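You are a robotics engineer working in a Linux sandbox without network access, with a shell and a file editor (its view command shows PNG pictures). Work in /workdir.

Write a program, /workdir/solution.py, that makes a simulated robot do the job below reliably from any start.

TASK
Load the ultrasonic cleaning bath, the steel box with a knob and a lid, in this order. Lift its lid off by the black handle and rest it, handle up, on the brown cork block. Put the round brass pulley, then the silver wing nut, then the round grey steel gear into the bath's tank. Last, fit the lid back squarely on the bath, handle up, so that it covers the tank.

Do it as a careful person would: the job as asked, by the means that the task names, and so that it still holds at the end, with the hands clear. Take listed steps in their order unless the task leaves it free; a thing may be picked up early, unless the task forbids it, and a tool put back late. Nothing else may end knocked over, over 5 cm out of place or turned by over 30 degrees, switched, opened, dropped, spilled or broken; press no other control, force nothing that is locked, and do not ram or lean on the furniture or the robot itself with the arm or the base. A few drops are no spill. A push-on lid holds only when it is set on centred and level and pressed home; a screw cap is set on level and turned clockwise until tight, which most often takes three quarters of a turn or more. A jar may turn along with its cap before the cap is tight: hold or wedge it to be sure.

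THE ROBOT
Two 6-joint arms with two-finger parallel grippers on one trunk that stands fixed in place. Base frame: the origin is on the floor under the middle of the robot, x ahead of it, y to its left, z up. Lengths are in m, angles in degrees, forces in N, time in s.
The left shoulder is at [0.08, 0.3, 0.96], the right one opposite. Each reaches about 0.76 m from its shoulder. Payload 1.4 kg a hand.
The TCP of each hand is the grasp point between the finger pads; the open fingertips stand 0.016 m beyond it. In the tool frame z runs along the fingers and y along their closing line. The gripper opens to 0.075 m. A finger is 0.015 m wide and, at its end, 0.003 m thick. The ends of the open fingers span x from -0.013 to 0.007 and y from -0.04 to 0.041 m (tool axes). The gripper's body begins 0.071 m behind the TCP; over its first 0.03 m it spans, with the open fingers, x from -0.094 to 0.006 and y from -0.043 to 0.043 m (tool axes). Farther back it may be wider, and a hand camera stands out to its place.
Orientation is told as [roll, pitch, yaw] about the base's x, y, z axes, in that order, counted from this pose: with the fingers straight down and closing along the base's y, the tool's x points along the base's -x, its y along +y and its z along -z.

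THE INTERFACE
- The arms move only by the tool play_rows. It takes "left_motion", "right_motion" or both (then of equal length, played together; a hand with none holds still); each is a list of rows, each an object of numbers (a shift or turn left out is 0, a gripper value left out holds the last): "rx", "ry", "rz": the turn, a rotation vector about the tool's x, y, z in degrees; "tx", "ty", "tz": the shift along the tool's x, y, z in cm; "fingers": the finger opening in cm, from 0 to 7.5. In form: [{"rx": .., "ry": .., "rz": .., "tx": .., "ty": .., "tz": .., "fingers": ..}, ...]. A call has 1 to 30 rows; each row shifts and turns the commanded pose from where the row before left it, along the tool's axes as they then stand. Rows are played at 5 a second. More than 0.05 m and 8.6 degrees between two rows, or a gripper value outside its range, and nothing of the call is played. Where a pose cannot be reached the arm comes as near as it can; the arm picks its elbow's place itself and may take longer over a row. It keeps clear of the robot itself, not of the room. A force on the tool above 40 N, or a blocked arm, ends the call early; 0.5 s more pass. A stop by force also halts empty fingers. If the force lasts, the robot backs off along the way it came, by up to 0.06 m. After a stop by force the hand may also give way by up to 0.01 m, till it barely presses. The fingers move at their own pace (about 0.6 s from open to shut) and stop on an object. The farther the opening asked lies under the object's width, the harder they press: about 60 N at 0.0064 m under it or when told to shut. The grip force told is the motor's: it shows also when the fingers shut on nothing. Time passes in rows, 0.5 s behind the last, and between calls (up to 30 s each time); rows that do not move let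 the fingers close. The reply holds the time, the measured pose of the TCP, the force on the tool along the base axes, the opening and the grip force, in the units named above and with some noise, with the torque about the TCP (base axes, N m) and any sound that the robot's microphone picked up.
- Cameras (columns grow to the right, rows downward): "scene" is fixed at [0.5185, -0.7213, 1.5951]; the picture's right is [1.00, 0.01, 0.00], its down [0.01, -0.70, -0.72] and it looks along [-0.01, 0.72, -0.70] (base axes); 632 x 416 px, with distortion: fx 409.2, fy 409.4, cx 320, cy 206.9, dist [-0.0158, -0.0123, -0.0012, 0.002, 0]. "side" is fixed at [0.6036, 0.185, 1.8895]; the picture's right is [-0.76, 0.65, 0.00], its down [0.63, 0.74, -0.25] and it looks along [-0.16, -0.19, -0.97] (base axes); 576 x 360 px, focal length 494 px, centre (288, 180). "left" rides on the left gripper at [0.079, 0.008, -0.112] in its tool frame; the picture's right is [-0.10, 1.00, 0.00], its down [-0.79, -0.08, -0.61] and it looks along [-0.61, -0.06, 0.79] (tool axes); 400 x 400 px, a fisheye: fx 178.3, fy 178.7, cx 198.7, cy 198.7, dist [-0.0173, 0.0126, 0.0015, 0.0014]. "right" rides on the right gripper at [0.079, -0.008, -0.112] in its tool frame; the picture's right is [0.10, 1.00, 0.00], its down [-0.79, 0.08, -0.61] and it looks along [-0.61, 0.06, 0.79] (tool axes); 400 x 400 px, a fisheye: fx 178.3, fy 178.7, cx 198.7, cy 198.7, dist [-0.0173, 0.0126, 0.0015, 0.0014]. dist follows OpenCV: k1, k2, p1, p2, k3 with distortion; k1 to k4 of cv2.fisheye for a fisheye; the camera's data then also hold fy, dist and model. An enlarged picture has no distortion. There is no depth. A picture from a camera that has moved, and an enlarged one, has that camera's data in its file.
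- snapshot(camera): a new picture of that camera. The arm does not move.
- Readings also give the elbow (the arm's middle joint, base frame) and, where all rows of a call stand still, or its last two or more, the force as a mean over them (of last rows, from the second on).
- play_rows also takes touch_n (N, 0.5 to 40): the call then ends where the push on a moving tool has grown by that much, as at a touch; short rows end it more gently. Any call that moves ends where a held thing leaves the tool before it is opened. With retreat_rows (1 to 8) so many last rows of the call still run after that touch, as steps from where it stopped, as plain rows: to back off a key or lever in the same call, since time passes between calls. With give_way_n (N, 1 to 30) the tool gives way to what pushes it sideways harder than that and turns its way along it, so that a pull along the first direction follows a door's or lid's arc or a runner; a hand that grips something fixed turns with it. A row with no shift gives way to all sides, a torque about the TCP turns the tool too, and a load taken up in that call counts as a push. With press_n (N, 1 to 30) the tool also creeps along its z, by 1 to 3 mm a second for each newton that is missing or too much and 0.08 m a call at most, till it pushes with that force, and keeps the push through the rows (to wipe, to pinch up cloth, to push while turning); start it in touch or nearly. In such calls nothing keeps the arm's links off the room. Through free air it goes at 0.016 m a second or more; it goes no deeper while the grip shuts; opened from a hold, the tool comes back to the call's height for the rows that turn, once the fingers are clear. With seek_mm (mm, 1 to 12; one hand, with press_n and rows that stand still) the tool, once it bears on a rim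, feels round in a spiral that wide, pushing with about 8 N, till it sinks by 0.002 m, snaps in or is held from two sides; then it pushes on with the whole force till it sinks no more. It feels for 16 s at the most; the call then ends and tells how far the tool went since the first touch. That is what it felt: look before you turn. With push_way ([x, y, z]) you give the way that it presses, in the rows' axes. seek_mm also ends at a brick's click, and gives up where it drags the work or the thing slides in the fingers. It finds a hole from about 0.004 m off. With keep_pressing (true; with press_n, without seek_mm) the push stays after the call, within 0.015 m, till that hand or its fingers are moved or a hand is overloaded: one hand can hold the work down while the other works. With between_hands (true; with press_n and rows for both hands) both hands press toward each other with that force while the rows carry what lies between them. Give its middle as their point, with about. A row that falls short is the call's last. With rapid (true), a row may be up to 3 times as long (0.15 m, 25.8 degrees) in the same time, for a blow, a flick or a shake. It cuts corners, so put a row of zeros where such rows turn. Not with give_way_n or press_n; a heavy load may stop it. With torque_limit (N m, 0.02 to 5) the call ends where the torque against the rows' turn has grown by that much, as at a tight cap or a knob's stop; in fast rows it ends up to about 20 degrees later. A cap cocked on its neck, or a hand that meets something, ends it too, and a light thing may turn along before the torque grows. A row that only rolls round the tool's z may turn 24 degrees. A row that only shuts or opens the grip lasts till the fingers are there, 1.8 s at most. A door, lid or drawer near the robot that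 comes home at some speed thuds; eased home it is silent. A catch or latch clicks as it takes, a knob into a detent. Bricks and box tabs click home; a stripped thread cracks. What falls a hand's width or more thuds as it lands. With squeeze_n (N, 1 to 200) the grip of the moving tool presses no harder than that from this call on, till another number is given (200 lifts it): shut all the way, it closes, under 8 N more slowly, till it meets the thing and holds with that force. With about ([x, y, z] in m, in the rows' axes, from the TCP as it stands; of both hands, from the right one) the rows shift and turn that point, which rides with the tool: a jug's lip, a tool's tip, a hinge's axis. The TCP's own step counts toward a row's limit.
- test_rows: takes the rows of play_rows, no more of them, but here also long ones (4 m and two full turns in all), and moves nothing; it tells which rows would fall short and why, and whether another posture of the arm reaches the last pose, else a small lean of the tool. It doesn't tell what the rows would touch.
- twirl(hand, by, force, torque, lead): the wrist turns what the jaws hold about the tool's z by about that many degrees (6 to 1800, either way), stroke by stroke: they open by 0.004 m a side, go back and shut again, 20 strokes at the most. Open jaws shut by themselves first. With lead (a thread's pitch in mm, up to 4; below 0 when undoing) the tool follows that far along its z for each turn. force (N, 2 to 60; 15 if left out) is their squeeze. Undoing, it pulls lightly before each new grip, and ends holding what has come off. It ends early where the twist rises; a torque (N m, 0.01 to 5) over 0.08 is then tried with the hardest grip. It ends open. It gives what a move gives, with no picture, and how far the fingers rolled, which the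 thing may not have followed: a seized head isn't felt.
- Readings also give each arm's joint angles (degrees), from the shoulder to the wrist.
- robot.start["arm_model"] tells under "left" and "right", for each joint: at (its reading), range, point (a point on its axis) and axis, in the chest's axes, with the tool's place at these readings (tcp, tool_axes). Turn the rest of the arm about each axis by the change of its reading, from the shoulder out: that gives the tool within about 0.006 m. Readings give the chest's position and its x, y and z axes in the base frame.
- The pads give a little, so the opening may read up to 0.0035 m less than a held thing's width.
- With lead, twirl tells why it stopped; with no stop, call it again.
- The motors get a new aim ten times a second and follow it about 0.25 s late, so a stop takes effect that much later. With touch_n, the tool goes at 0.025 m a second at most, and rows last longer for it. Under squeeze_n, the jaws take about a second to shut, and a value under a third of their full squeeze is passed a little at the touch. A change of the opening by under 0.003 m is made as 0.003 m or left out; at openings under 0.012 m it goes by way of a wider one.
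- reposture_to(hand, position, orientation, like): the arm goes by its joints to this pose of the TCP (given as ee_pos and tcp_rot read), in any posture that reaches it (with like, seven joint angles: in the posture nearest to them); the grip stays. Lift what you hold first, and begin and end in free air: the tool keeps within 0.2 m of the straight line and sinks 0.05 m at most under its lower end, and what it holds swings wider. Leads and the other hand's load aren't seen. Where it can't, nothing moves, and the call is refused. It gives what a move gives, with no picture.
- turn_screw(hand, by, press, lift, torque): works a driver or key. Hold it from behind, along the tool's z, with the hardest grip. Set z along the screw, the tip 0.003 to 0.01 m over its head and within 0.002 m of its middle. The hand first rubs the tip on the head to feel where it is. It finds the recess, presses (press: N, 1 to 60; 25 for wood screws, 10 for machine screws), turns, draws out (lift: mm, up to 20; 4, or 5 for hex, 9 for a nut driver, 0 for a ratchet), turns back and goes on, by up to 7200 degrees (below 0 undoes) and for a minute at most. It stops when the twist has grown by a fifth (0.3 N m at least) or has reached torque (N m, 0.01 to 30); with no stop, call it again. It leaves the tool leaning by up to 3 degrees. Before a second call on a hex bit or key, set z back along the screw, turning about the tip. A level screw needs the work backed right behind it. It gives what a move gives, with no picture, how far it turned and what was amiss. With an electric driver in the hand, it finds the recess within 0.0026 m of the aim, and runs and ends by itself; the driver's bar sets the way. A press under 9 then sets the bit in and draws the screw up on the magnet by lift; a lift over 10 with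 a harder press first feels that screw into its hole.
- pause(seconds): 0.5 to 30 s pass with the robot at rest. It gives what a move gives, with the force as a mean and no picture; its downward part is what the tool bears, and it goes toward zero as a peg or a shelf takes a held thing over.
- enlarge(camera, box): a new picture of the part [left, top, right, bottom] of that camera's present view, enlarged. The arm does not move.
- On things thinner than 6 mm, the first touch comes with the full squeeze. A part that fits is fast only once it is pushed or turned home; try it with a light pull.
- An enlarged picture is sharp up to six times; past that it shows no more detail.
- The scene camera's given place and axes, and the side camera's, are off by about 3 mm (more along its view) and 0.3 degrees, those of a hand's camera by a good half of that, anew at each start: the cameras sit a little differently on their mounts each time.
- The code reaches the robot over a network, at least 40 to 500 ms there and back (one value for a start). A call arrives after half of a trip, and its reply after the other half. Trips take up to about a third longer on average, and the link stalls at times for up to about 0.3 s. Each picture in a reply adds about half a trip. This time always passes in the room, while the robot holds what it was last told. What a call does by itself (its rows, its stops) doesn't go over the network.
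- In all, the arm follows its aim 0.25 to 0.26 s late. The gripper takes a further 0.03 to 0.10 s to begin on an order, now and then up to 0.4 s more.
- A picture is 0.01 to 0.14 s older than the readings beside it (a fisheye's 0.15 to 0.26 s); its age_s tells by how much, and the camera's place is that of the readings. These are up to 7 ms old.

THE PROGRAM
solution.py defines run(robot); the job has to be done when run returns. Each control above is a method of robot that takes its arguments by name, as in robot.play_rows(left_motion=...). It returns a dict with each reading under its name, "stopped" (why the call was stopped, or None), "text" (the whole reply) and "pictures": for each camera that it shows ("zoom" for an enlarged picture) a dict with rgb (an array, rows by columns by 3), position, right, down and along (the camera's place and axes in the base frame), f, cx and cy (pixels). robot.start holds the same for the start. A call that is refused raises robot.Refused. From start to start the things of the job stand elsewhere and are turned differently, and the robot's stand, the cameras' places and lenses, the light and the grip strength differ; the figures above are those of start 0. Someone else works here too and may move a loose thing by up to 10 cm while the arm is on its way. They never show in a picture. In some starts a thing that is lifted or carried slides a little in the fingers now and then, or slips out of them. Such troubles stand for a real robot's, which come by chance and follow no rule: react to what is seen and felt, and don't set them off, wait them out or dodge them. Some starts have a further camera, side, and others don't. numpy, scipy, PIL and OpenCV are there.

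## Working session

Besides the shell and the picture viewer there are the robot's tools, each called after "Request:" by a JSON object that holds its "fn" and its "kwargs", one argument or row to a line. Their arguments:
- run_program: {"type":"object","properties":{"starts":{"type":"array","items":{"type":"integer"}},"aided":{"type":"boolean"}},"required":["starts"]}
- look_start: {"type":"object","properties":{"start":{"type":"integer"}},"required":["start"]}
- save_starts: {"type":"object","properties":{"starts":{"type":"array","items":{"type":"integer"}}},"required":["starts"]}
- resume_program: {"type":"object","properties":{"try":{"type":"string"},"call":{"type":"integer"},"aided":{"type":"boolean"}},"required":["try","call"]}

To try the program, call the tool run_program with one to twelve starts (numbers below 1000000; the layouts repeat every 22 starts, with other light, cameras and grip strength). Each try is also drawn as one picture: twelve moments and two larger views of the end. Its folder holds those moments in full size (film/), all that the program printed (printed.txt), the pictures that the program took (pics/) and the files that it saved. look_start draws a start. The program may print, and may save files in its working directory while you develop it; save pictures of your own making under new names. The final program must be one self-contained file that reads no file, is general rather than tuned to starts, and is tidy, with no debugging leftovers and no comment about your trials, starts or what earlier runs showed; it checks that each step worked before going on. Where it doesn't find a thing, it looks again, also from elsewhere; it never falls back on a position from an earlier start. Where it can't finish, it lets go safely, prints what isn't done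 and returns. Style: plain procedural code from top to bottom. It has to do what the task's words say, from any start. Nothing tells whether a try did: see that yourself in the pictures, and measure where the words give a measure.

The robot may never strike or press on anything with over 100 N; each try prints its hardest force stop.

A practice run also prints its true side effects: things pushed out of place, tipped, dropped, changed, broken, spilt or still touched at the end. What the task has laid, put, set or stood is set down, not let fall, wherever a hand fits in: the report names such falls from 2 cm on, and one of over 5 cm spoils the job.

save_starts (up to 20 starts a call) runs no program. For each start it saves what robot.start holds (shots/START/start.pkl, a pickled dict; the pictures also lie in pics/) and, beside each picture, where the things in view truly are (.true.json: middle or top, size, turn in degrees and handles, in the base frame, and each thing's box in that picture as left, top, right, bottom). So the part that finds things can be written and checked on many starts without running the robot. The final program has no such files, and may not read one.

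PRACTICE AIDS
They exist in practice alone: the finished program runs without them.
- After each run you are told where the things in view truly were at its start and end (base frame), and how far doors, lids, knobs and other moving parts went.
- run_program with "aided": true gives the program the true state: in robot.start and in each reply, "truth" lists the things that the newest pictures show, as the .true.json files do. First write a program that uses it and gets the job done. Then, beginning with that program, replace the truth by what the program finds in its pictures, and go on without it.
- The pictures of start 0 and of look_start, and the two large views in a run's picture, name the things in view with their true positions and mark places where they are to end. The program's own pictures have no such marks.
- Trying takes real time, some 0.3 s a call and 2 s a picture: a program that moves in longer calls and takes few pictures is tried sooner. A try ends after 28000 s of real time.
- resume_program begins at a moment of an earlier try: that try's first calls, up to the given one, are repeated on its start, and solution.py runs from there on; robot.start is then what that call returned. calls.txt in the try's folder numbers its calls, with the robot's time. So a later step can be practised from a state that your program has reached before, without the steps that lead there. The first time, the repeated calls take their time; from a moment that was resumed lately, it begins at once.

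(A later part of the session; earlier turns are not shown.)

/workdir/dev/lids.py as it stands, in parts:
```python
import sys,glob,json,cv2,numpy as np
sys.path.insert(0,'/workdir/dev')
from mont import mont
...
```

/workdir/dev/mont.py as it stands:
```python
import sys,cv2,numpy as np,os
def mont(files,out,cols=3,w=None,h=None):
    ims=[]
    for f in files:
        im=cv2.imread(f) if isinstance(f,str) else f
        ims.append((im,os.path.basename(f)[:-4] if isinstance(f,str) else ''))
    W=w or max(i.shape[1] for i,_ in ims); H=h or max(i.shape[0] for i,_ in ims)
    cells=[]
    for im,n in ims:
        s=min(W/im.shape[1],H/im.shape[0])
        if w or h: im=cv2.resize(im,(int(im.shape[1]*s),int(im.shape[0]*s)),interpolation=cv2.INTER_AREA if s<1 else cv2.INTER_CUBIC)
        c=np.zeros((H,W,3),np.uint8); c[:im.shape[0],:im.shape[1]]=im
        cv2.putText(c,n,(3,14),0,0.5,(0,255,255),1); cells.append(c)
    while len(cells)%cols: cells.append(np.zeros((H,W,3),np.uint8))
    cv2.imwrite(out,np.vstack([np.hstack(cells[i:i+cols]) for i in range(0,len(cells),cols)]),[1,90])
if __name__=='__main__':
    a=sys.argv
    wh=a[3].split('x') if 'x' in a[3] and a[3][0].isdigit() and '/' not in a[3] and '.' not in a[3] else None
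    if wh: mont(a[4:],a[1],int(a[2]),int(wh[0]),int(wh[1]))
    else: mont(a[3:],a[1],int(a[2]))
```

Request:
{"fn": "resume_program", "kwargs": {
  "try": "044_start293",
  "call": 11,
  "aided": true
}}

```text
start 293: the program ran to its end; ended at 31 s after 0 calls; force stops 0; side effects: none; picture: runs/048_start293/film.png
truly, at the start (base frame, m): bath lid middle [0.39, 0.21, 0.976], turned -90.0 degrees; sanding block middle [0.372, 0.49, 0.795], turned 132.0 degrees; brass pulley middle [0.483, -0.201, 0.79], turned -40.0 degrees; wing nut middle [0.319, 0.05, 0.79], turned 159.0 degrees; steel gear middle [0.479, -0.082, 0.789], turned 79.0 degrees; ultrasonic bath middle [0.402, 0.21, 0.87], turned -90.0 degrees; job card middle [0.555, -0.285, 0.781], turned -96.0 degrees; measuring jug middle [0.571, -0.462, 0.845], turned -140.0 degrees; ink pad middle [0.675, -0.335, 0.788], turned -90.0 degrees; digital scale tare button middle [0.559, -0.08, 0.799], slid to -0.0 (shut 0.0, open 0.002); inspection stamp middle [0.67, -0.24, 0.811], turned -67.0 degrees; soap cup middle [0.705, -0.428, 0.815], turned -102.0 degrees; ultrasonic bath timer knob middle [0.306, 0.176, 0.812], turned to 0.0 degrees (shut 0.0, open 270.0); bath plug middle [0.502, 0.056, 0.8], turned -85.0 degrees; digital scale middle [0.645, -0.025, 0.789], turned -90.0 degrees; large screwdriver middle [0.394, 0.793, 0.792], turned -112.0 degrees
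truly, at the end (base frame, m): bath lid middle [0.39, 0.21, 0.976], turned -90.0 degrees; sanding block middle [0.372, 0.49, 0.795], turned 132.0 degrees; brass pulley middle [0.483, -0.201, 0.79], turned -40.0 degrees; wing nut middle [0.319, 0.05, 0.79], turned 159.0 degrees; steel gear middle [0.479, -0.082, 0.789], turned 79.0 degrees; ultrasonic bath middle [0.402, 0.21, 0.87], turned -90.0 degrees; measuring jug middle [0.571, -0.462, 0.845], turned -140.0 degrees
truly, parts that move: digital scale tare button slides from 0 (shut) to 2 (open) mm: -0 at the start, -0 to -0 on the way, -0 at the end; ultrasonic bath timer knob turns from 0 (shut) to 270 (open) degrees: 0 at the start, 0 to 0 on the way, 0 at the end; drill lever turns from 0 (shut) to 72 (open) degrees: -0 at the start, -0 to -0 on the way, -0 at the end; drill switch turns from 0 (shut) to 24 (open) degrees: 0 at the start, 0 to 0 on the way, 0 at the end; drill quill slides from 0 (shut) to 36 (open) mm: -0 at the start, -0 to -0 on the way, -0 at the end; drill chuck turns from 0 (shut) to 360 (open) degrees: 0 at the start, 0 to 0 on the way, 0 at the end; table clamp screw turns from 0 (shut) to 360 (open) degrees: 0 at the start, 0 to 0 on the way, 0 at the end
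time_s: 30.6
left_ee_pos: [0.1977, 0.3519, 1.2757]
left_tcp_rot: [57.0, -23.7, -69.6]
left_contact_force: [-0.3, -0.6, 1.9]
left_moment: [0.03, 0.06, 0.07]
left_gripper_width: 0.0749
left_grasp_force: 0.1
left_joint angles: [2.9, -35.8, 0.0, 67.9, 88.2, 97.6, -58.0]
left_elbow: [-0.074, 0.307, 1.174]
left hand out of reach, approached as far as the arm can: row 18 (row 18: joint 4 at its end (1 is at the shoulder); short by 0.008 m and 3.0 degrees)
right_ee_pos: [0.2125, -0.5188, 1.0468]
right_tcp_rot: [-0.1, -33.4, -55.2]
right_contact_force: [1.1, -0.6, 1.9]
right_moment: [0.02, 0.02, -0.03]
right_gripper_width: 0.0749
right_grasp_force: 0.0
right_joint angles: [-55.1, -20.6, 0.0, 109.5, 57.6, 90.2, 0.1]
right_elbow: [0.018, -0.24, 1.207]
left joints allow a turn about the tool's z of: [0.0, 0.0]
chest position: [0.0, -0.0001, 0.9601]
chest axes: [[1.0, 0.0, 0.0], [0.0, 1.0, 0.0], [0.0
```

```bash
cd /workdir; cp dev/final_v5.py solution.py; cmp solution.py runs/044_start300/solution.py && echo same
```

```text
same
```

Request:
{"fn": "run_program", "kwargs": {
  "starts": [303,304,305,306,307,308,309,310,311,312,313]
}}

```text
start 303: the program ran to its end; ended at 680 s after 288 calls; force stops 0; side effects: none; picture: runs/049_start303/film.png
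truly, at the start (base frame, m): bath lid middle [0.59, 0.01, 0.976], turned -90.0 degrees; sanding block middle [0.562, 0.303, 0.795], turned -134.0 degrees; brass pulley middle [0.693, -0.209, 0.79], turned -165.0 degrees; wing nut middle [0.548, -0.309, 0.79], turned -52.0 degrees; steel gear middle [0.696, -0.313, 0.789], turned -15.0 degrees; ultrasonic bath middle [0.602, 0.01, 0.87], turned -90.0 degrees; ultrasonic bath power button middle [0.512, -0.085, 0.806], slid to -0.0 (shut 0.0, open 0.002); ultrasonic bath timer knob middle [0.506, -0.024, 0.812], turned to 0.0 degrees (shut 0.0, open 270.0); large screwdriver middle [0.594, 0.593, 0.792], turned -112.0 degrees; bath plug middle [0.702, -0.144, 0.8], turned -85.0 degrees; t-handle key middle [0.645, 0.535, 0.784], turned -35.0 degrees; digital scale tare button middle [0.759, -0.28, 0.799], slid to -0.0 (shut 0.0, open 0.002); bath cord middle [0.696, -0.095, 0.794]; sheet offcut middle [0.746, 0.455, 0.781], turned -90.0 degrees; small screwdriver middle [0.589, 0.656, 0.786], turned -128.0 degrees; black lever middle [0.655, 0.602, 0.787], turned -162.0 degrees
truly, at the end (base frame, m): bath lid middle [0.597, 0.01, 0.976], turned -89.0 degrees; sanding block middle [0.562, 0.303, 0.795], turned -134.0 degrees; brass pulley middle [0.616, 0.086, 0.85], turned -103.0 degrees; wing nut middle [0.639, 0.024, 0.85], turned -83.0 degrees; steel gear middle [0.627, -0.073, 0.849], turned 65.0 degrees; ultrasonic bath middle [0.602, 0.01, 0.87], turned -90.0 degrees; feed handwheel middle [0.512, 0.73, 0.815], turned to 0.0 degrees (shut 0.0, open 360.0)
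truly, parts that move: ultrasonic bath power button slides from 0 (shut) to 2 (open) mm: -0 at the start, -0 to -0 on the way, -0 at the end; ultrasonic bath timer knob turns from 0 (shut) to 270 (open) degrees: 0 at the start, 0 to 0 on the way, 0 at the end; digital scale tare button slides from 0 (shut) to 2 (open) mm: -0 at the start, -0 to -0 on the way, -0 at the end; feed handwheel turns from 0 (shut) to 360 (open) degrees: 0 at the start, 0 to 0 on the way, 0 at the end; tailstock handwheel turns from 0 (shut) to 360 (open) degrees: -0 at the start, -0 to -0 on the way, -0 at the end; drill lever turns from 0 (shut) to 72 (open) degrees: -0 at the start, -0 to -0 on the way, -0 at the end; drill switch turns from 0 (shut) to 24 (open) degrees: 0 at the start, 0 to 0 on the way, 0 at the end; drill quill slides from 0 (shut) to 36 (open) mm: -0 at the start, -0 to -0 on the way, -0 at the end
Done.

start 304: the program ran to its end; ended at 593 s after 256 calls; force stops 0; side effects: none; picture: runs/049_start304/film.png
truly, at the start (base frame, m): bath lid middle [0.54, -0.04, 0.976], turned -90.0 degrees; sanding block middle [0.462, 0.263, 0.795], turned 172.0 degrees; brass pulley middle [0.505, -0.345, 0.79], turned 58.0 degrees; wing nut middle [0.422, -0.147, 0.79], turned -158.0 degrees; steel gear middle [0.516, -0.265, 0.789], turned -1.0 degrees; ultrasonic bath middle [0.552, -0.04, 0.87], turned -90.0 degrees; ultrasonic bath power button middle [0.462, -0.135, 0.806], slid to -0.0 (shut 0.0, open 0.002); ultrasonic bath timer knob middle [0.456, -0.074, 0.812], turned to 0.0 degrees (shut 0.0, open 270.0); large screwdriver middle [0.544, 0.543, 0.792], turned -112.0 degrees; bath plug middle [0.652, -0.194, 0.8], turned -85.0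 degrees; t-handle key middle [0.595, 0.485, 0.784], turned -35.0 degrees; bath cord middle [0.646, -0.145, 0.794]; digital scale tare button middle [0.709, -0.33, 0.799], slid to -0.0 (shut 0.0, open 0.002); sheet offcut middle [0.696, 0.405, 0.781], turned -90.0 degrees; small screwdriver middle [0.539, 0.606, 0.786], turned -128.0 degrees; black lever middle [0.605, 0.552, 0.787], turned -162.0 degrees
truly, at the end (base frame, m): bath lid middle [0.545, -0.043, 0.976], turned -90.0 degrees; sanding block middle [0.463, 0.263, 0.795], turned 172.0 degrees; brass pulley middle [0.563, -0.117, 0.85], turned -108.0 degrees; steel gear middle [0.56, -0.036, 0.849], turned -76.0 degrees; ultrasonic bath middle [0.552, -0.04, 0.87], turned -90.0 degrees; feed handwheel middle [0.462, 0.68, 0.815], turned to 0.0 degrees (shut 0.0, open 360.0); tailstock handwheel middle [0.526, 0.662, 0.883], turned to -0.0 degrees (shut 0.0, open 360.0); cross slide handwheel middle [0.384, 0.803, 0.827], turned to -0.0 degrees (shut 0.0, open 360.0); large screwdriver middle [0.544, 0.543, 0.792], turned -112.0 degrees; small screwdriver middle [0.539, 0.606, 0.786], turned -128.0 degrees; live centre middle [0.526, 0.756, 0.885], turned to 0.0 degrees (shut 0.0, open 360.0); cross slide middle [0.472, 0.793, 0.849], slid to -0.0 (shut -0.022, open 0.009); lathe carriage middle [0.466, 0.803, 0.825], slid to 0.0 (shut -0.066, open 0.018); paper strip middle [0.44, 0.814, 0.788], its own corners [[0.433, 0.928, 0.788], [0.433, 0.701, 0.788], [0.446, 0.701, 0.788], [0.446, 0.928, 0.788]], 100% lying open
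truly, parts that move: ultrasonic bath power button slides from 0 (shut) to 2 (open) mm: -0 at the start, -0 to -0 on the way, -0 at the end; ultrasonic bath timer knob turns from 0 (shut) to 270 (open) degrees: 0 at the start, 0 to 0 on the way, 0 at the end; digital scale tare button slides from 0 (shut) to 2 (open) mm: -0 at the start, -0 to -0 on the way, -0 at the end; feed handwheel turns from 0 (shut) to 360 (open) degrees: 0 at the start, 0 to 0 on the way, 0 at the end; tailstock handwheel turns from 0 (shut) to 360 (open) degrees: -0 at the start, -0 to -0 on the way, -0 at the end; cross slide handwheel turns from 0 (shut) to 360 (open) degrees: -0 at the start, -0 to -0 on the way, -0 at the end; live centre turns from 0 (shut) to 360 (open) degrees: 0 at the start, 0 to 0 on the way, 0 at the end; cross slide slides from -22 (shut) to 9 (open) mm: -0 at the start, -0 to -0 on the way, -0 at the end
Done.

start 305: the program ran to its end; ended at 686 s after 281 calls; force stops 0; side effects: none; picture: runs/049_start305/film.png
truly, at the start (base frame, m): bath lid middle [0.571, -0.018, 0.976], turned -87.0 degrees; sanding block middle [0.511, 0.286, 0.795], turned 11.0 degrees; brass pulley middle [0.576, -0.337, 0.79], turned -118.0 degrees; wing nut middle [0.479, -0.208, 0.79], turned 44.0 degrees; steel gear middle [0.574, -0.397, 0.789], turned -75.0 degrees; ultrasonic bath middle [0.583, -0.017, 0.87], turned -87.0 degrees; ultrasonic bath power button middle [0.498, -0.116, 0.806], slid to -0.0 (shut 0.0, open 0.002); ultrasonic bath timer knob middle [0.488, -0.056, 0.812], turned to 0.0 degrees (shut 0.0, open 270.0); large screwdriver middle [0.594, 0.543, 0.792], turned -112.0 degrees; bath plug middle [0.701, -0.2, 0.8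], turned -93.0 degrees; t-handle key middle [0.645, 0.485, 0.784], turned -35.0 degrees; bath cord middle [0.678, -0.121, 0.807]; small screwdriver middle [0.589, 0.606, 0.786], turned -128.0 degrees; digital scale tare button middle [0.759, -0.33, 0.799], slid to -0.0 (shut 0.0, open 0.002); black lever middle [0.655, 0.552, 0.787], turned -162.0 degrees; sheet offcut middle [0.746, 0.405, 0.781], turned -90.0 degrees
truly, at the end (base frame, m): bath lid middle [0.574, -0.02, 0.976], turned -87.0 degrees; sanding block middle [0.511, 0.286, 0.795], turned 11.0 degrees; brass pulley middle [0.614, -0.01, 0.85], turned 38.0 degrees; steel gear middle [0.617, -0.096, 0.849], turned 24.0 degrees; ultrasonic bath middle [0.583, -0.017, 0.87], turned -87.0 degrees; feed handwheel middle [0.512, 0.68, 0.815], turned to 0.0 degrees (shut 0.0, open 360.0); tailstock handwheel middle [0.576, 0.662, 0.883], turned to -0.0 degrees (shut 0.0, open 360.0); cross slide handwheel middle [0.434, 0.803, 0.827], turned to -0.0 degrees (shut 0.0, open 360.0); large screwdriver middle [0.594, 0.543, 0.792], turned -112.0 degrees
truly, parts that move: ultrasonic bath power button slides from 0 (shut) to 2 (open) mm: -0 at the start, -0 to -0 on the way, -0 at the end; ultrasonic bath timer knob turns from 0 (shut) to 270 (open) degrees: 0 at the start, 0 to 0 on the way, 0 at the end; digital scale tare button slides from 0 (shut) to 2 (open) mm: -0 at the start, -0 to -0 on the way, -0 at the end; feed handwheel turns from 0 (shut) to 360 (open) degrees: 0 at the start, 0 to 0 on the way, 0 at the end; tailstock handwheel turns from 0 (shut) to 360 (open) degrees: -0 at the start, -0 to -0 on the way, -0 at the end; cross slide handwheel turns from 0 (shut) to 360 (open) degrees: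 -0 at the start, -0 to -0 on the way, -0 at the end; drill lever turns from 0 (shut) to 72 (open) degrees: -0 at the start, -0 to -0 on the way, -0 at the end; drill switch turns from 0 (shut) to 24 (open) degrees: 0 at the start, 0 to 0 on the way, 0 at the end
Done.

start 306: the program ran to its end; ended at 592 s after 225 calls; force stops 0; side effects: none; picture: runs/049_start306/film.png
truly, at the start (base frame, m): bath lid middle [0.54, -0.09, 0.976], turned -90.0 degrees; sanding block middle [0.492, 0.238, 0.795], turned -144.0 degrees; brass pulley middle [0.573, -0.425, 0.79], turned 95.0 degrees; wing nut middle [0.524, -0.374, 0.79], turned 7.0 degrees; steel gear middle [0.424, -0.356, 0.789], turned 170.0 degrees; ultrasonic bath middle [0.552, -0.09, 0.87], turned -90.0 degrees; ultrasonic bath power button middle [0.462, -0.185, 0.806], slid to -0.0 (shut 0.0, open 0.002); ultrasonic bath timer knob middle [0.456, -0.124, 0.812], turned to 0.0 degrees (shut 0.0, open 270.0); large screwdriver middle [0.544, 0.493, 0.792], turned -112.0 degrees; bath plug middle [0.652, -0.244, 0.8], turned -85.0 degrees; t-handle key middle [0.595, 0.435, 0.784], turned -35.0 degrees; bath cord middle [0.646, -0.195, 0.794]; small screwdriver middle [0.539, 0.556, 0.786], turned -128.0 degrees; black lever middle [0.605, 0.502, 0.787], turned -162.0 degrees; sheet offcut middle [0.696, 0.355, 0.781], turned -90.0 degrees; digital scale tare button middle [0.709, -0.38, 0.799], slid to -0.0 (shut 0.0, open 0.002)
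truly, at the end (base frame, m): bath lid middle [0.542, -0.091, 0.976], turned -89.0 degrees; sanding block middle [0.492, 0.238, 0.795], turned -143.0 degrees; brass pulley middle [0.562, -0.068, 0.85], turned 19.0 degrees; wing nut middle [0.578, -0.178, 0.85], turned 118.0 degrees; steel gear middle [0.558, -0.014, 0.849], turned 32.0 degrees; ultrasonic bath middle [0.552, -0.09, 0.87], turned -90.0 degrees; tailstock handwheel middle [0.526, 0.612, 0.883], turned to -0.0 degrees (shut 0.0, open 360.0); cross slide middle [0.472, 0.743, 0.849], slid to -0.0 (shut -0.022, open 0.009); large screwdriver middle [0.544, 0.493, 0.792], turned -112.0 degrees; small screwdriver middle [0.539, 0.556, 0.786], turned -128.0 degrees; half-turned bar middle [0.526, 0.777, 0.885], turned 86.0 degrees
truly, parts that move: ultrasonic bath power button slides from 0 (shut) to 2 (open) mm: -0 at the start, -0 to -0 on the way, -0 at the end; ultrasonic bath timer knob turns from 0 (shut) to 270 (open) degrees: 0 at the start, 0 to 0 on the way, 0 at the end; digital scale tare button slides from 0 (shut) to 2 (open) mm: -0 at the start, -0 to -0 on the way, -0 at the end; feed handwheel turns from 0 (shut) to 360 (open) degrees: 0 at the start, 0 to 0 on the way, 0 at the end; tailstock handwheel turns from 0 (shut) to 360 (open) degrees: -0 at the start, -0 to -0 on the way, -0 at the end; cross slide slides from -22 (shut) to 9 (open) mm: -0 at the start, -0 to -0 on the way, -0 at the end; lathe carriage slides from -66 (shut) to 18 (open) mm: 0 at the start, 0 to 0 on the way, 0 at the end; drill switch turns from 0 (shut) to 24 (open) degrees: 0 at the start, 0 to 0 on the way, 0 at the end
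Done.

start 307: the program ran to its end; ended at 603 s after 259 calls; force stops 0; side effects: none; picture: runs/049_start307/film.png
truly, at the start (base frame, m): bath lid middle [0.54, -0.04, 0.976], turned -90.0 degrees; sanding block middle [0.464, 0.165, 0.795], turned -91.0 degrees; brass pulley middle [0.612, -0.366, 0.79], turned 33.0 degrees; wing nut middle [0.441, -0.383, 0.79], turned 179.0 degrees; steel gear middle [0.427, -0.285, 0.789], turned -87.0 degrees; ultrasonic bath middle [0.552, -0.04, 0.87], turned -90.0 degrees; ultrasonic bath power button middle [0.462, -0.135, 0.806], slid to -0.0 (shut 0.0, open 0.002); ultrasonic bath timer knob middle [0.456, -0.074, 0.812], turned to 0.0 degrees (shut 0.0, open 270.0); large screwdriver middle [0.544, 0.543, 0.792], turned -112.0 degrees; bath plug middle [0.652, -0.194, 0.8], turned -85.0 degrees; t-handle key middle [0.595, 0.485, 0.784], turned -35.0 degrees; bath cord middle [0.646, -0.145, 0.794]; digital scale tare button middle [0.709, -0.33, 0.799], slid to -0.0 (shut 0.0, open 0.002); sheet offcut middle [0.696, 0.405, 0.781], turned -90.0 degrees; small screwdriver middle [0.539, 0.606, 0.786], turned -128.0 degrees; black lever middle [0.605, 0.552, 0.787], turned -162.0 degrees
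truly, at the end (base frame, m): bath lid middle [0.542, -0.04, 0.976], turned -90.0 degrees; sanding block middle [0.464, 0.165, 0.795], turned -91.0 degrees; brass pulley middle [0.573, -0.115, 0.85], turned 124.0 degrees; wing nut middle [0.56, 0.001, 0.85], turned 95.0 degrees; ultrasonic bath middle [0.552, -0.04, 0.87], turned -90.0 degrees; feed handwheel middle [0.462, 0.68, 0.815], turned to 0.0 degrees (shut 0.0, open 360.0); large screwdriver middle [0.544, 0.543, 0.792], turned -112.0 degrees; small screwdriver middle [0.539, 0.606, 0.786], turned -128.0 degrees
truly, parts that move: ultrasonic bath power button slides from 0 (shut) to 2 (open) mm: -0 at the start, -0 to -0 on the way, -0 at the end; ultrasonic bath timer knob turns from 0 (shut) to 270 (open) degrees: 0 at the start, 0 to 0 on the way, 0 at the end; digital scale tare button slides from 0 (shut) to 2 (open) mm: -0 at the start, -0 to -0 on the way, -0 at the end; feed handwheel turns from 0 (shut) to 360 (open) degrees: 0 at the start, 0 to 0 on the way, 0 at the end; tailstock handwheel turns from 0 (shut) to 360 (open) degrees: -0 at the start, -0 to -0 on the way, -0 at the end; drill lever turns from 0 (shut) to 72 (open) degrees: -0 at the start, -0 to -0 on the way, -0 at the end; drill switch turns from 0 (shut) to 24 (open) degrees: 0 at the start, 0 to 0 on the way, 0 at the end; drill quill slides from 0 (shut) to 36 (open) mm: -0 at the start, -0 to -0 on the way, -0 at the end
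Done.

start 308: the program ran to its end; ended at 692 s after 274 calls; force stops 0; side effects: none; picture: runs/049_start308/film.png
truly, at the start (base frame, m): bath lid middle [0.59, 0.01, 0.976], turned -90.0 degrees; sanding block middle [0.541, 0.22, 0.795], turned -99.0 degrees; brass pulley middle [0.63, -0.264, 0.79], turned 68.0 degrees; wing nut middle [0.533, -0.197, 0.79], turned -122.0 degrees; steel gear middle [0.606, -0.343, 0.789], turned -12.0 degrees; ultrasonic bath middle [0.602, 0.01, 0.87], turned -90.0 degrees; ultrasonic bath power button middle [0.512, -0.085, 0.806], slid to -0.0 (shut 0.0, open 0.002); ultrasonic bath timer knob middle [0.506, -0.024, 0.812], turned to 0.0 degrees (shut 0.0, open 270.0); large screwdriver middle [0.594, 0.593, 0.792], turned -112.0 degrees; bath plug middle [0.702, -0.144, 0.8], turned -85.0 degrees; t-handle key middle [0.645, 0.535, 0.784], turned -35.0 degrees; digital scale tare button middle [0.759, -0.28, 0.799], slid to -0.0 (shut 0.0, open 0.002); bath cord middle [0.696, -0.095, 0.794]; sheet offcut middle [0.746, 0.455, 0.781], turned -90.0 degrees; small screwdriver middle [0.589, 0.656, 0.786], turned -128.0 degrees; aluminium bar middle [0.795, 0.289, 0.791], turned 87.0 degrees
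truly, at the end (base frame, m): bath lid middle [0.594, 0.01, 0.976], turned -89.0 degrees; sanding block middle [0.541, 0.22, 0.795], turned -99.0 degrees; brass pulley middle [0.624, 0.093, 0.85], turned 144.0 degrees; wing nut middle [0.637, 0.019, 0.851], turned 113.0 degrees; steel gear middle [0.635, -0.075, 0.849], turned 78.0 degrees; ultrasonic bath middle [0.602, 0.01, 0.87], turned -90.0 degrees; feed handwheel middle [0.512, 0.73, 0.815], turned to 0.0 degrees (shut 0.0, open 360.0)
truly, parts that move: ultrasonic bath power button slides from 0 (shut) to 2 (open) mm: -0 at the start, -0 to -0 on the way, -0 at the end; ultrasonic bath timer knob turns from 0 (shut) to 270 (open) degrees: 0 at the start, 0 to 0 on the way, 0 at the end; digital scale tare button slides from 0 (shut) to 2 (open) mm: -0 at the start, -0 to -0 on the way, -0 at the end; feed handwheel turns from 0 (shut) to 360 (open) degrees: 0 at the start, 0 to 0 on the way, 0 at the end; tailstock handwheel turns from 0 (shut) to 360 (open) degrees: -0 at the start, -0 to -0 on the way, -0 at the end; drill lever turns from 0 (shut) to 72 (open) degrees: -0 at the start, -0 to -0 on the way, -0 at the end; drill switch turns from 0 (shut) to 24 (open) degrees: 0 at the start, 0 to 0 on the way, 0 at the end; table clamp screw turns from 0 (shut) to 360 (open) degrees: 0 at the start, 0 to 0 on the way, 0 at the end
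Done.

start 309: the program ran to its end; ended at 599 s after 272 calls; force stops 0; side effects: none; picture: runs/049_start309/film.png
truly, at the start (base frame, m): bath lid middle [0.54, 0.01, 0.976], turned -90.0 degrees; sanding block middle [0.508, 0.255, 0.795], turned 136.0 degrees; brass pulley middle [0.551, -0.342, 0.79], turned -29.0 degrees; wing nut middle [0.54, -0.291, 0.79], turned -143.0 degrees; steel gear middle [0.617, -0.321, 0.789], turned 79.0 degrees; ultrasonic bath middle [0.552, 0.01, 0.87], turned -90.0 degrees; ultrasonic bath power button middle [0.462, -0.085, 0.806], slid to -0.0 (shut 0.0, open 0.002); ultrasonic bath timer knob middle [0.456, -0.024, 0.812], turned to 0.0 degrees (shut 0.0, open 270.0); bath plug middle [0.652, -0.144, 0.8], turned -85.0 degrees; large screwdriver middle [0.544, 0.593, 0.792], turned -112.0 degrees; digital scale tare button middle [0.709, -0.28, 0.799], slid to -0.0 (shut 0.0, open 0.002); t-handle key middle [0.595, 0.535, 0.784], turned -35.0 degrees; bath cord middle [0.646, -0.095, 0.794]; sheet offcut middle [0.696, 0.455, 0.781], turned -90.0 degrees; aluminium bar middle [0.745, 0.289, 0.791], turned 87.0 degrees; brass bar middle [0.745, 0.246, 0.791], turned 86.0 degrees
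truly, at the end (base frame, m): bath lid middle [0.542, 0.01, 0.976], turned -90.0 degrees; sanding block middle [0.509, 0.255, 0.795], turned 136.0 degrees; brass pulley middle [0.574, -0.063, 0.85], turned 134.0 degrees; wing nut middle [0.559, 0.097, 0.85], turned -90.0 degrees; steel gear middle [0.56, -0.034, 0.856], turned -148.0 degrees; ultrasonic bath middle [0.552, 0.01, 0.87], turned -90.0 degrees; large screwdriver middle [0.544, 0.593, 0.792], turned -112.0 degrees; small screwdriver middle [0.539, 0.656, 0.786], turned -128.0 degrees
truly, parts that move: ultrasonic bath power button slides from 0 (shut) to 2 (open) mm: -0 at the start, -0 to -0 on the way, -0 at the end; ultrasonic bath timer knob turns from 0 (shut) to 270 (open) degrees: 0 at the start, 0 to 0 on the way, 0 at the end; digital scale tare button slides from 0 (shut) to 2 (open) mm: -0 at the start, -0 to -0 on the way, -0 at the end; feed handwheel turns from 0 (shut) to 360 (open) degrees: 0 at the start, 0 to 0 on the way, 0 at the end; tailstock handwheel turns from 0 (shut) to 360 (open) degrees: -0 at the start, -0 to -0 on the way, -0 at the end; drill lever turns from 0 (shut) to 72 (open) degrees: -0 at the start, -0 to -0 on the way, -0 at the end; drill switch turns from 0 (shut) to 24 (open) degrees: 0 at the start, 0 to 0 on the way, 0 at the end; drill quill slides from 0 (shut) to 36 (open) mm: -0 at the start, -0 to -0 on the way, -0 at the end
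Done.

start 310: the program ran to its end; ended at 687 s after 290 calls; force stops 0; side effects: none; picture: runs/049_start310/film.png
truly, at the start (base frame, m): bath lid middle [0.523, -0.03, 0.976], turned -104.0 degrees; sanding block middle [0.47, 0.201, 0.795], turned 27.0 degrees; brass pulley middle [0.64, -0.331, 0.79], turned 153.0 degrees; wing nut middle [0.499, -0.375, 0.79], turned -168.0 degrees; steel gear middle [0.471, -0.218, 0.789], turned -95.0 degrees; ultrasonic bath middle [0.535, -0.033, 0.87], turned -104.0 degrees; ultrasonic bath power button middle [0.424, -0.102, 0.806], slid to -0.0 (shut 0.0, open 0.002); large screwdriver middle [0.544, 0.493, 0.792], turned -112.0 degrees; bath cord middle [0.61, -0.167, 0.799]; bath plug middle [0.648, -0.25, 0.8], turned -93.0 degrees; ultrasonic bath timer knob middle [0.433, -0.042, 0.812], turned to 0.0 degrees (shut 0.0, open 270.0); t-handle key middle [0.595, 0.435, 0.784], turned -35.0 degrees; small screwdriver middle [0.539, 0.556, 0.786], turned -128.0 degrees; black lever middle [0.605, 0.502, 0.787], turned -162.0 degrees; sheet offcut middle [0.696, 0.355, 0.781], turned -90.0 degrees; digital scale tare button middle [0.709, -0.38, 0.799], slid to -0.0 (shut 0.0, open 0.002)
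truly, at the end (base frame, m): bath lid middle [0.526, -0.03, 0.976], turned -104.0 degrees; sanding block middle [0.47, 0.201, 0.795], turned 27.0 degrees; brass pulley middle [0.523, -0.112, 0.85], turned -130.0 degrees; steel gear middle [0.526, -0.085, 0.858], turned -94.0 degrees; ultrasonic bath middle [0.535, -0.033, 0.87], turned -104.0 degrees; large screwdriver middle [0.544, 0.493, 0.792], turned -112.0 degrees; small screwdriver middle [0.539, 0.556, 0.786], turned -128.0 degrees
truly, parts that move: ultrasonic bath power button slides from 0 (shut) to 2 (open) mm: -0 at the start, -0 to -0 on the way, -0 at the end; ultrasonic bath timer knob turns from 0 (shut) to 270 (open) degrees: 0 at the start, 0 to 0 on the way, 0 at the end; digital scale tare button slides from 0 (shut) to 2 (open) mm: -0 at the start, -0 to -0 on the way, -0 at the end; feed handwheel turns from 0 (shut) to 360 (open) degrees: 0 at the start, 0 to 0 on the way, 0 at the end; tailstock handwheel turns from 0 (shut) to 360 (open) degrees: -0 at the start, -0 to -0 on the way, -0 at the end; cross slide slides from -22 (shut) to 9 (open) mm: -0 at the start, -0 to -0 on the way, -0 at the end; lathe carriage slides from -66 (shut) to 18 (open) mm: 0 at the start, 0 to 0 on the way, 0 at the end; drill lever turns from 0 (shut) to 72 (open) degrees: -0 at the start, -0 to -0 on the way, -0 at the end
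Done.

start 311: the program ran to its end; ended at 561 s after 247 calls; force stops 0; side effects: none; picture: runs/049_start311/film.png
truly, at the start (base frame, m): bath lid middle [0.54, -0.04, 0.976], turned -90.0 degrees; sanding block middle [0.495, 0.188, 0.795], turned -79.0 degrees; brass pulley middle [0.552, -0.378, 0.79], turned 32.0 degrees; wing nut middle [0.493, -0.28, 0.79], turned -11.0 degrees; steel gear middle [0.484, -0.378, 0.789], turned 103.0 degrees; ultrasonic bath middle [0.552, -0.04, 0.87], turned -90.0 degrees; ultrasonic bath power button middle [0.462, -0.135, 0.806], slid to -0.0 (shut 0.0, open 0.002); ultrasonic bath timer knob middle [0.456, -0.074, 0.812], turned to 0.0 degrees (shut 0.0, open 270.0); large screwdriver middle [0.544, 0.543, 0.792], turned -112.0 degrees; bath plug middle [0.652, -0.194, 0.8], turned -85.0 degrees; t-handle key middle [0.595, 0.485, 0.784], turned -35.0 degrees; bath cord middle [0.646, -0.145, 0.794]; digital scale tare button middle [0.709, -0.33, 0.799], slid to -0.0 (shut 0.0, open 0.002); sheet offcut middle [0.696, 0.405, 0.781], turned -90.0 degrees; small screwdriver middle [0.539, 0.606, 0.786], turned -128.0 degrees; black lever middle [0.605, 0.552, 0.787], turned -162.0 degrees
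truly, at the end (base frame, m): bath lid middle [0.542, -0.042, 0.976], turned -89.0 degrees; sanding block middle [0.495, 0.188, 0.795], turned -79.0 degrees; brass pulley middle [0.564, -0.112, 0.85], turned 118.0 degrees; steel gear middle [0.556, 0.042, 0.849], turned 128.0 degrees; ultrasonic bath middle [0.552, -0.04, 0.87], turned -90.0 degrees; feed handwheel middle [0.462, 0.68, 0.815], turned to 0.0 degrees (shut 0.0, open 360.0); tailstock handwheel middle [0.526, 0.662, 0.883], turned to -0.0 degrees (shut 0.0, open 360.0); cross slide handwheel middle [0.384, 0.803, 0.827], turned to -0.0 degrees (shut 0.0, open 360.0); large screwdriver middle [0.544, 0.543, 0.792], turned -112.0 degrees; small screwdriver middle [0.539, 0.606, 0.786], turned -128.0 degrees; cross slide middle [0.472, 0.793, 0.849], slid to -0.0 (shut -0.022, open 0.009); lathe carriage middle [0.466, 0.803, 0.825], slid to 0.0 (shut -0.066, open 0.018); paper strip middle [0.44, 0.814, 0.788], its own corners [[0.433, 0.928, 0.788], [0.433, 0.701, 0.788], [0.446, 0.701, 0.788], [0.446, 0.928, 0.788]], 100% lying open
truly, parts that move: ultrasonic bath power button slides from 0 (shut) to 2 (open) mm: -0 at the start, -0 to -0 on the way, -0 at the end; ultrasonic bath timer knob turns from 0 (shut) to 270 (open) degrees: 0 at the start, 0 to 0 on the way, 0 at the end; digital scale tare button slides from 0 (shut) to 2 (open) mm: -0 at the start, -0 to -0 on the way, -0 at the end; feed handwheel turns from 0 (shut) to 360 (open) degrees: 0 at the start, 0 to 0 on the way, 0 at the end; tailstock handwheel turns from 0 (shut) to 360 (open) degrees: -0 at the start, -0 to -0 on the way, -0 at the end; cross slide handwheel turns from 0 (shut) to 360 (open) degrees: -0 at the start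, -0 to -0 on the way, -0 at the end; cross slide slides from -22 (shut) to 9 (open) mm: -0 at the start, -0 to -0 on the way, -0 at the end; lathe carriage slides from -66 (shut) to 18 (open) mm: 0 at the start, 0 to 0 on the way, 0 at the end
Done.

start 312: the program ran to its end; ended at 713 s after 294 calls; force stops 0; side effects: none; picture: runs/049_start312/film.png
truly, at the start (base frame, m): bath lid middle [0.54, -0.04, 0.976], turned -90.0 degrees; sanding block middle [0.512, 0.255, 0.795], turned 11.0 degrees; brass pulley middle [0.62, -0.31, 0.79], turned 105.0 degrees; wing nut middle [0.503, -0.311, 0.79], turned -87.0 degrees; steel gear middle [0.563, -0.33, 0.789], turned -88.0 degrees; ultrasonic bath middle [0.552, -0.04, 0.87], turned -90.0 degrees; ultrasonic bath power button middle [0.462, -0.135, 0.806], slid to -0.0 (shut 0.0, open 0.002); ultrasonic bath timer knob middle [0.456, -0.074, 0.812], turned to 0.0 degrees (shut 0.0, open 270.0); large screwdriver middle [0.544, 0.543, 0.792], turned -112.0 degrees; bath plug middle [0.652, -0.194, 0.8], turned -85.0 degrees; t-handle key middle [0.595, 0.485, 0.784], turned -35.0 degrees; bath cord middle [0.646, -0.145, 0.794]; digital scale tare button middle [0.709, -0.33, 0.799], slid to -0.0 (shut 0.0, open 0.002); sheet offcut middle [0.696, 0.405, 0.781], turned -90.0 degrees; small screwdriver middle [0.539, 0.606, 0.786], turned -128.0 degrees; black lever middle [0.605, 0.552, 0.787], turned -162.0 degrees
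truly, at the end (base frame, m): bath lid middle [0.543, -0.044, 0.976], turned -90.0 degrees; sanding block middle [0.512, 0.255, 0.795], turned 11.0 degrees; brass pulley middle [0.564, -0.119, 0.85], turned -170.0 degrees; wing nut middle [0.553, -0.001, 0.85], turned -87.0 degrees; steel gear middle [0.555, 0.046, 0.849], turned -2.0 degrees; ultrasonic bath middle [0.552, -0.04, 0.87], turned -90.0 degrees; feed handwheel middle [0.462, 0.68, 0.815], turned to 0.0 degrees (shut 0.0, open 360.0); tailstock handwheel middle [0.526, 0.662, 0.883], turned to -0.0 degrees (shut 0.0, open 360.0); cross slide handwheel middle [0.384, 0.803, 0.827], turned to -0.0 degrees (shut 0.0, open 360.0); large screwdriver middle [0.544, 0.543, 0.792], turned -112.0 degrees; small screwdriver middle [0.539, 0.606, 0.786], turned -128.0 degrees; cross slide middle [0.472, 0.793, 0.849], slid to -0.0 (shut -0.022, open 0.009); lathe carriage middle [0.466, 0.803, 0.825], slid to 0.0 (shut -0.066, open 0.018)
truly, parts that move: ultrasonic bath power button slides from 0 (shut) to 2 (open) mm: -0 at the start, -0 to -0 on the way, -0 at the end; ultrasonic bath timer knob turns from 0 (shut) to 270 (open) degrees: 0 at the start, 0 to 0 on the way, 0 at the end; digital scale tare button slides from 0 (shut) to 2 (open) mm: -0 at the start, -0 to -0 on the way, -0 at the end; feed handwheel turns from 0 (shut) to 360 (open) degrees: 0 at the start, 0 to 0 on the way, 0 at the end; tailstock handwheel turns from 0 (shut) to 360 (open) degrees: -0 at the start, -0 to -0 on the way, -0 at the end; cross slide handwheel turns from 0 (shut) to 360 (open) degrees: -0 at the start, -0 to -0 on the way, -0 at the end; cross slide slides from -22 (shut) to 9 (open) mm: -0 at the start, -0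 to -0 on the way, -0 at the end; lathe carriage slides from -66 (shut) to 18 (open) mm: 0 at the start, 0 to 0 on the way, 0 at the end
Done.

start 313: the program ran to its end; ended at 571 s after 245 calls; force stops 0; side effects: none; picture: runs/049_start313/film.png
truly, at the start (base frame, m): bath lid middle [0.513, 0.092, 0.976], turned 177.0 degrees; sanding block middle [0.463, 0.355, 0.795], turned -116.0 degrees; brass pulley middle [0.634, -0.351, 0.79], turned 116.0 degrees; wing nut middle [0.47, -0.168, 0.79], turned 141.0 degrees; steel gear middle [0.527, -0.247, 0.789], turned -94.0 degrees; ultrasonic bath middle [0.512, 0.08, 0.87], turned 177.0 degrees; ultrasonic bath power button middle [0.423, 0.176, 0.806], slid to -0.0 (shut 0.0, open 0.002); ultrasonic bath timer knob middle [0.484, 0.178, 0.812], turned to 0.0 degrees (shut 0.0, open 270.0); bath cord middle [0.534, -0.07, 0.798]; digital scale tare button middle [0.709, -0.23, 0.799], slid to -0.0 (shut 0.0, open 0.002); bath plug middle [0.649, -0.1, 0.8], turned -90.0 degrees; job card middle [0.705, -0.435, 0.781], turned -96.0 degrees; large screwdriver middle [0.544, 0.643, 0.792], turned -112.0 degrees; brass bar middle [0.745, 0.296, 0.791], turned 86.0 degrees; t-handle key middle [0.595, 0.585, 0.784], turned -35.0 degrees; aluminium bar middle [0.745, 0.339, 0.791], turned 87.0 degrees
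truly, at the end (base frame, m): bath lid middle [0.511, 0.09, 0.976], turned 177.0 degrees; sanding block middle [0.463, 0.355, 0.795], turned -116.0 degrees; brass pulley middle [0.436, 0.111, 0.85], turned 119.0 degrees; steel gear middle [0.476, 0.109, 0.849], turned -108.0 degrees; ultrasonic bath middle [0.512, 0.08, 0.87], turned 177.0 degrees; large screwdriver middle [0.544, 0.643, 0.792], turned -112.0 degrees; feed handwheel middle [0.462, 0.78, 0.815], turned to 0.0 degrees (shut 0.0, open 360.0); tailstock handwheel middle [0.526, 0.762, 0.883], turned to -0.0 degrees (shut 0.0, open 360.0)
truly, parts that move: ultrasonic bath power button slides from 0 (shut) to 2 (open) mm: -0 at the start, -0 to -0 on the way, -0 at the end; ultrasonic bath timer knob turns from 0 (shut) to 270 (open) degrees: 0 at the start, 0 to 0 on the way, 0 at the end; digital scale tare button slides from 0 (shut) to 2 (open) mm: -0 at the start, -0 to -0 on the way, -0 at the end; feed handwheel turns from 0 (shut) to 360 (open) degrees: 0 at the start, 0 to 0 on the way, 0 at the end; tailstock handwheel turns from 0 (shut) to 360 (open) degrees: -0 at the start, -0 to -0 on the way, -0 at the end; drill lever turns from 0 (shut) to 72 (open) degrees: -0 at the start, -0 to -0 on the way, -0 at the end; drill switch turns from 0 (shut) to 24 (open) degrees: 0 at the start, 0 to 0 on the way, 0 at the end; drill quill slides from 0 (shut) to 36 (open) mm: -0 at the start, -0 to -0 on the way, -0 at the end
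Done.
```

```bash
cd /workdir; python3 dev/tanks.py 049; cp dev/o.jpg dev/o_t49.jpg; python3 dev/lids.py 049; cp dev/o.jpg dev/o_l49.jpg
for d in runs/043_* runs/044_* runs/049_*; do n=$(grep -c reposture $d/calls.txt); [ $n != 0 ] && echo $d $(grep reposture $d/calls.txt | tr '\n' ';'); done
python3 - <<'E'
import sys,glob,json,cv2,numpy as np
sys.path.insert(0,'/workdir/dev')
from mont import mont
ims=[]
for run in sorted(glob.glob('/workdir/runs/049_*')):
    im=cv2.imread(sorted(glob.glob(run+'/pics/*_zoom.png'))[-1])
    s=min(400/im.shape[1],280/im.shape[0]); im=cv2.resize(im,None,fx=s,fy=s,interpolation=cv2.INTER_AREA)
    cv2.putText(im,run.split('_')[-1],(4,18),0,0.6,(0,0,255),2); ims.append(im)
mont(ims,'/workdir/dev/o_e49.jpg',4,400,280)
E
cmp solution.py runs/049_start313/solution.py && echo same; python3 dev/lint.py; grep -n -i -E "# DEV|truth|open\(|watch\(|pickle|start ?[0-9]" solution.py; grep -n "print(" solution.py; head -30 solution.py
```

```text
runs/044_start291 223 537.0 s reposture_to;
runs/044_start293 12 31.5 s reposture_to;
same
unused top {'run'}
longest 134 0
no doc ['flip', 'read_joints', 'true_joints', 'opening', 'set_fingers', 'park', 'snapshot', 'pick_opening', 'tank_floor', 'go_straight', 'holds_handle', 'release_lid', 'carry_part', 'run']
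1376:        print('Refused:', refusal)
1379:    print('Not done: ' + ', '.join(todo) if todo else 'Done.')
"""Load the ultrasonic bath: lid onto the cork block, three parts into the tank, lid back on.

A fixed camera finds the bath. Each arm learns the errors of its readings from its own camera, and that camera
then finds what the arm is to take and checks each step. Lengths are in metres and angles in radians.
"""
import itertools

import cv2
import numpy as np
from scipy.spatial.transform import Rotation

X, Y, Z = np.eye(3)
RNG = np.random.default_rng(0)

# The arms: link lengths, joint ranges, and how far friction holds each joint behind its aim.
SHOULDERS = {'left': np.array([0.06, 0.3, 0.96]), 'right': np.array([0.06, -0.3, 0.96])}
DOWN = np.diag([-1.0, 1.0, -1.0])
UPPER, FORE, WRIST, FORE_BEND = 0.264, 0.2523, 0.074, np.radians(13.75)
KNUCKLE = np.array([-0.044, 0.0, -0.1663])
LOWEST = np.radians([-100, -70, 36, -82, 8, -112])
HIGHEST = np.radians([100, 110, 168, 82, 172, 112])
FRICTION = np.radians([0.12, 0.45, 0.2, 0.15, 0.17, 0.18])
PARKED = np.radians([-55, -20, 110, 60, 90, 0])
LOOKOUT = np.radians([-10, -20, 90, 50, 90, -60])

# The room that the arms leave round the robot itself, as boxes (middle, yaw, half size): stand, mast and the arms' feet.
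TRUNK = [((0, 0, 0.5), 0, (0.172, 0.475, 0.372)), ((0, 0, 1.3), 0, (0.07, 0.1, 0.45)),
         *((shoulder - 0.06 * Z, 0, (0.068, 0.068, 0.11)) for shoulder in SHOULDERS.values())]

# What an arm's readings miss: joint offsets, droop under the hand's weight, and the camera's mount.
```

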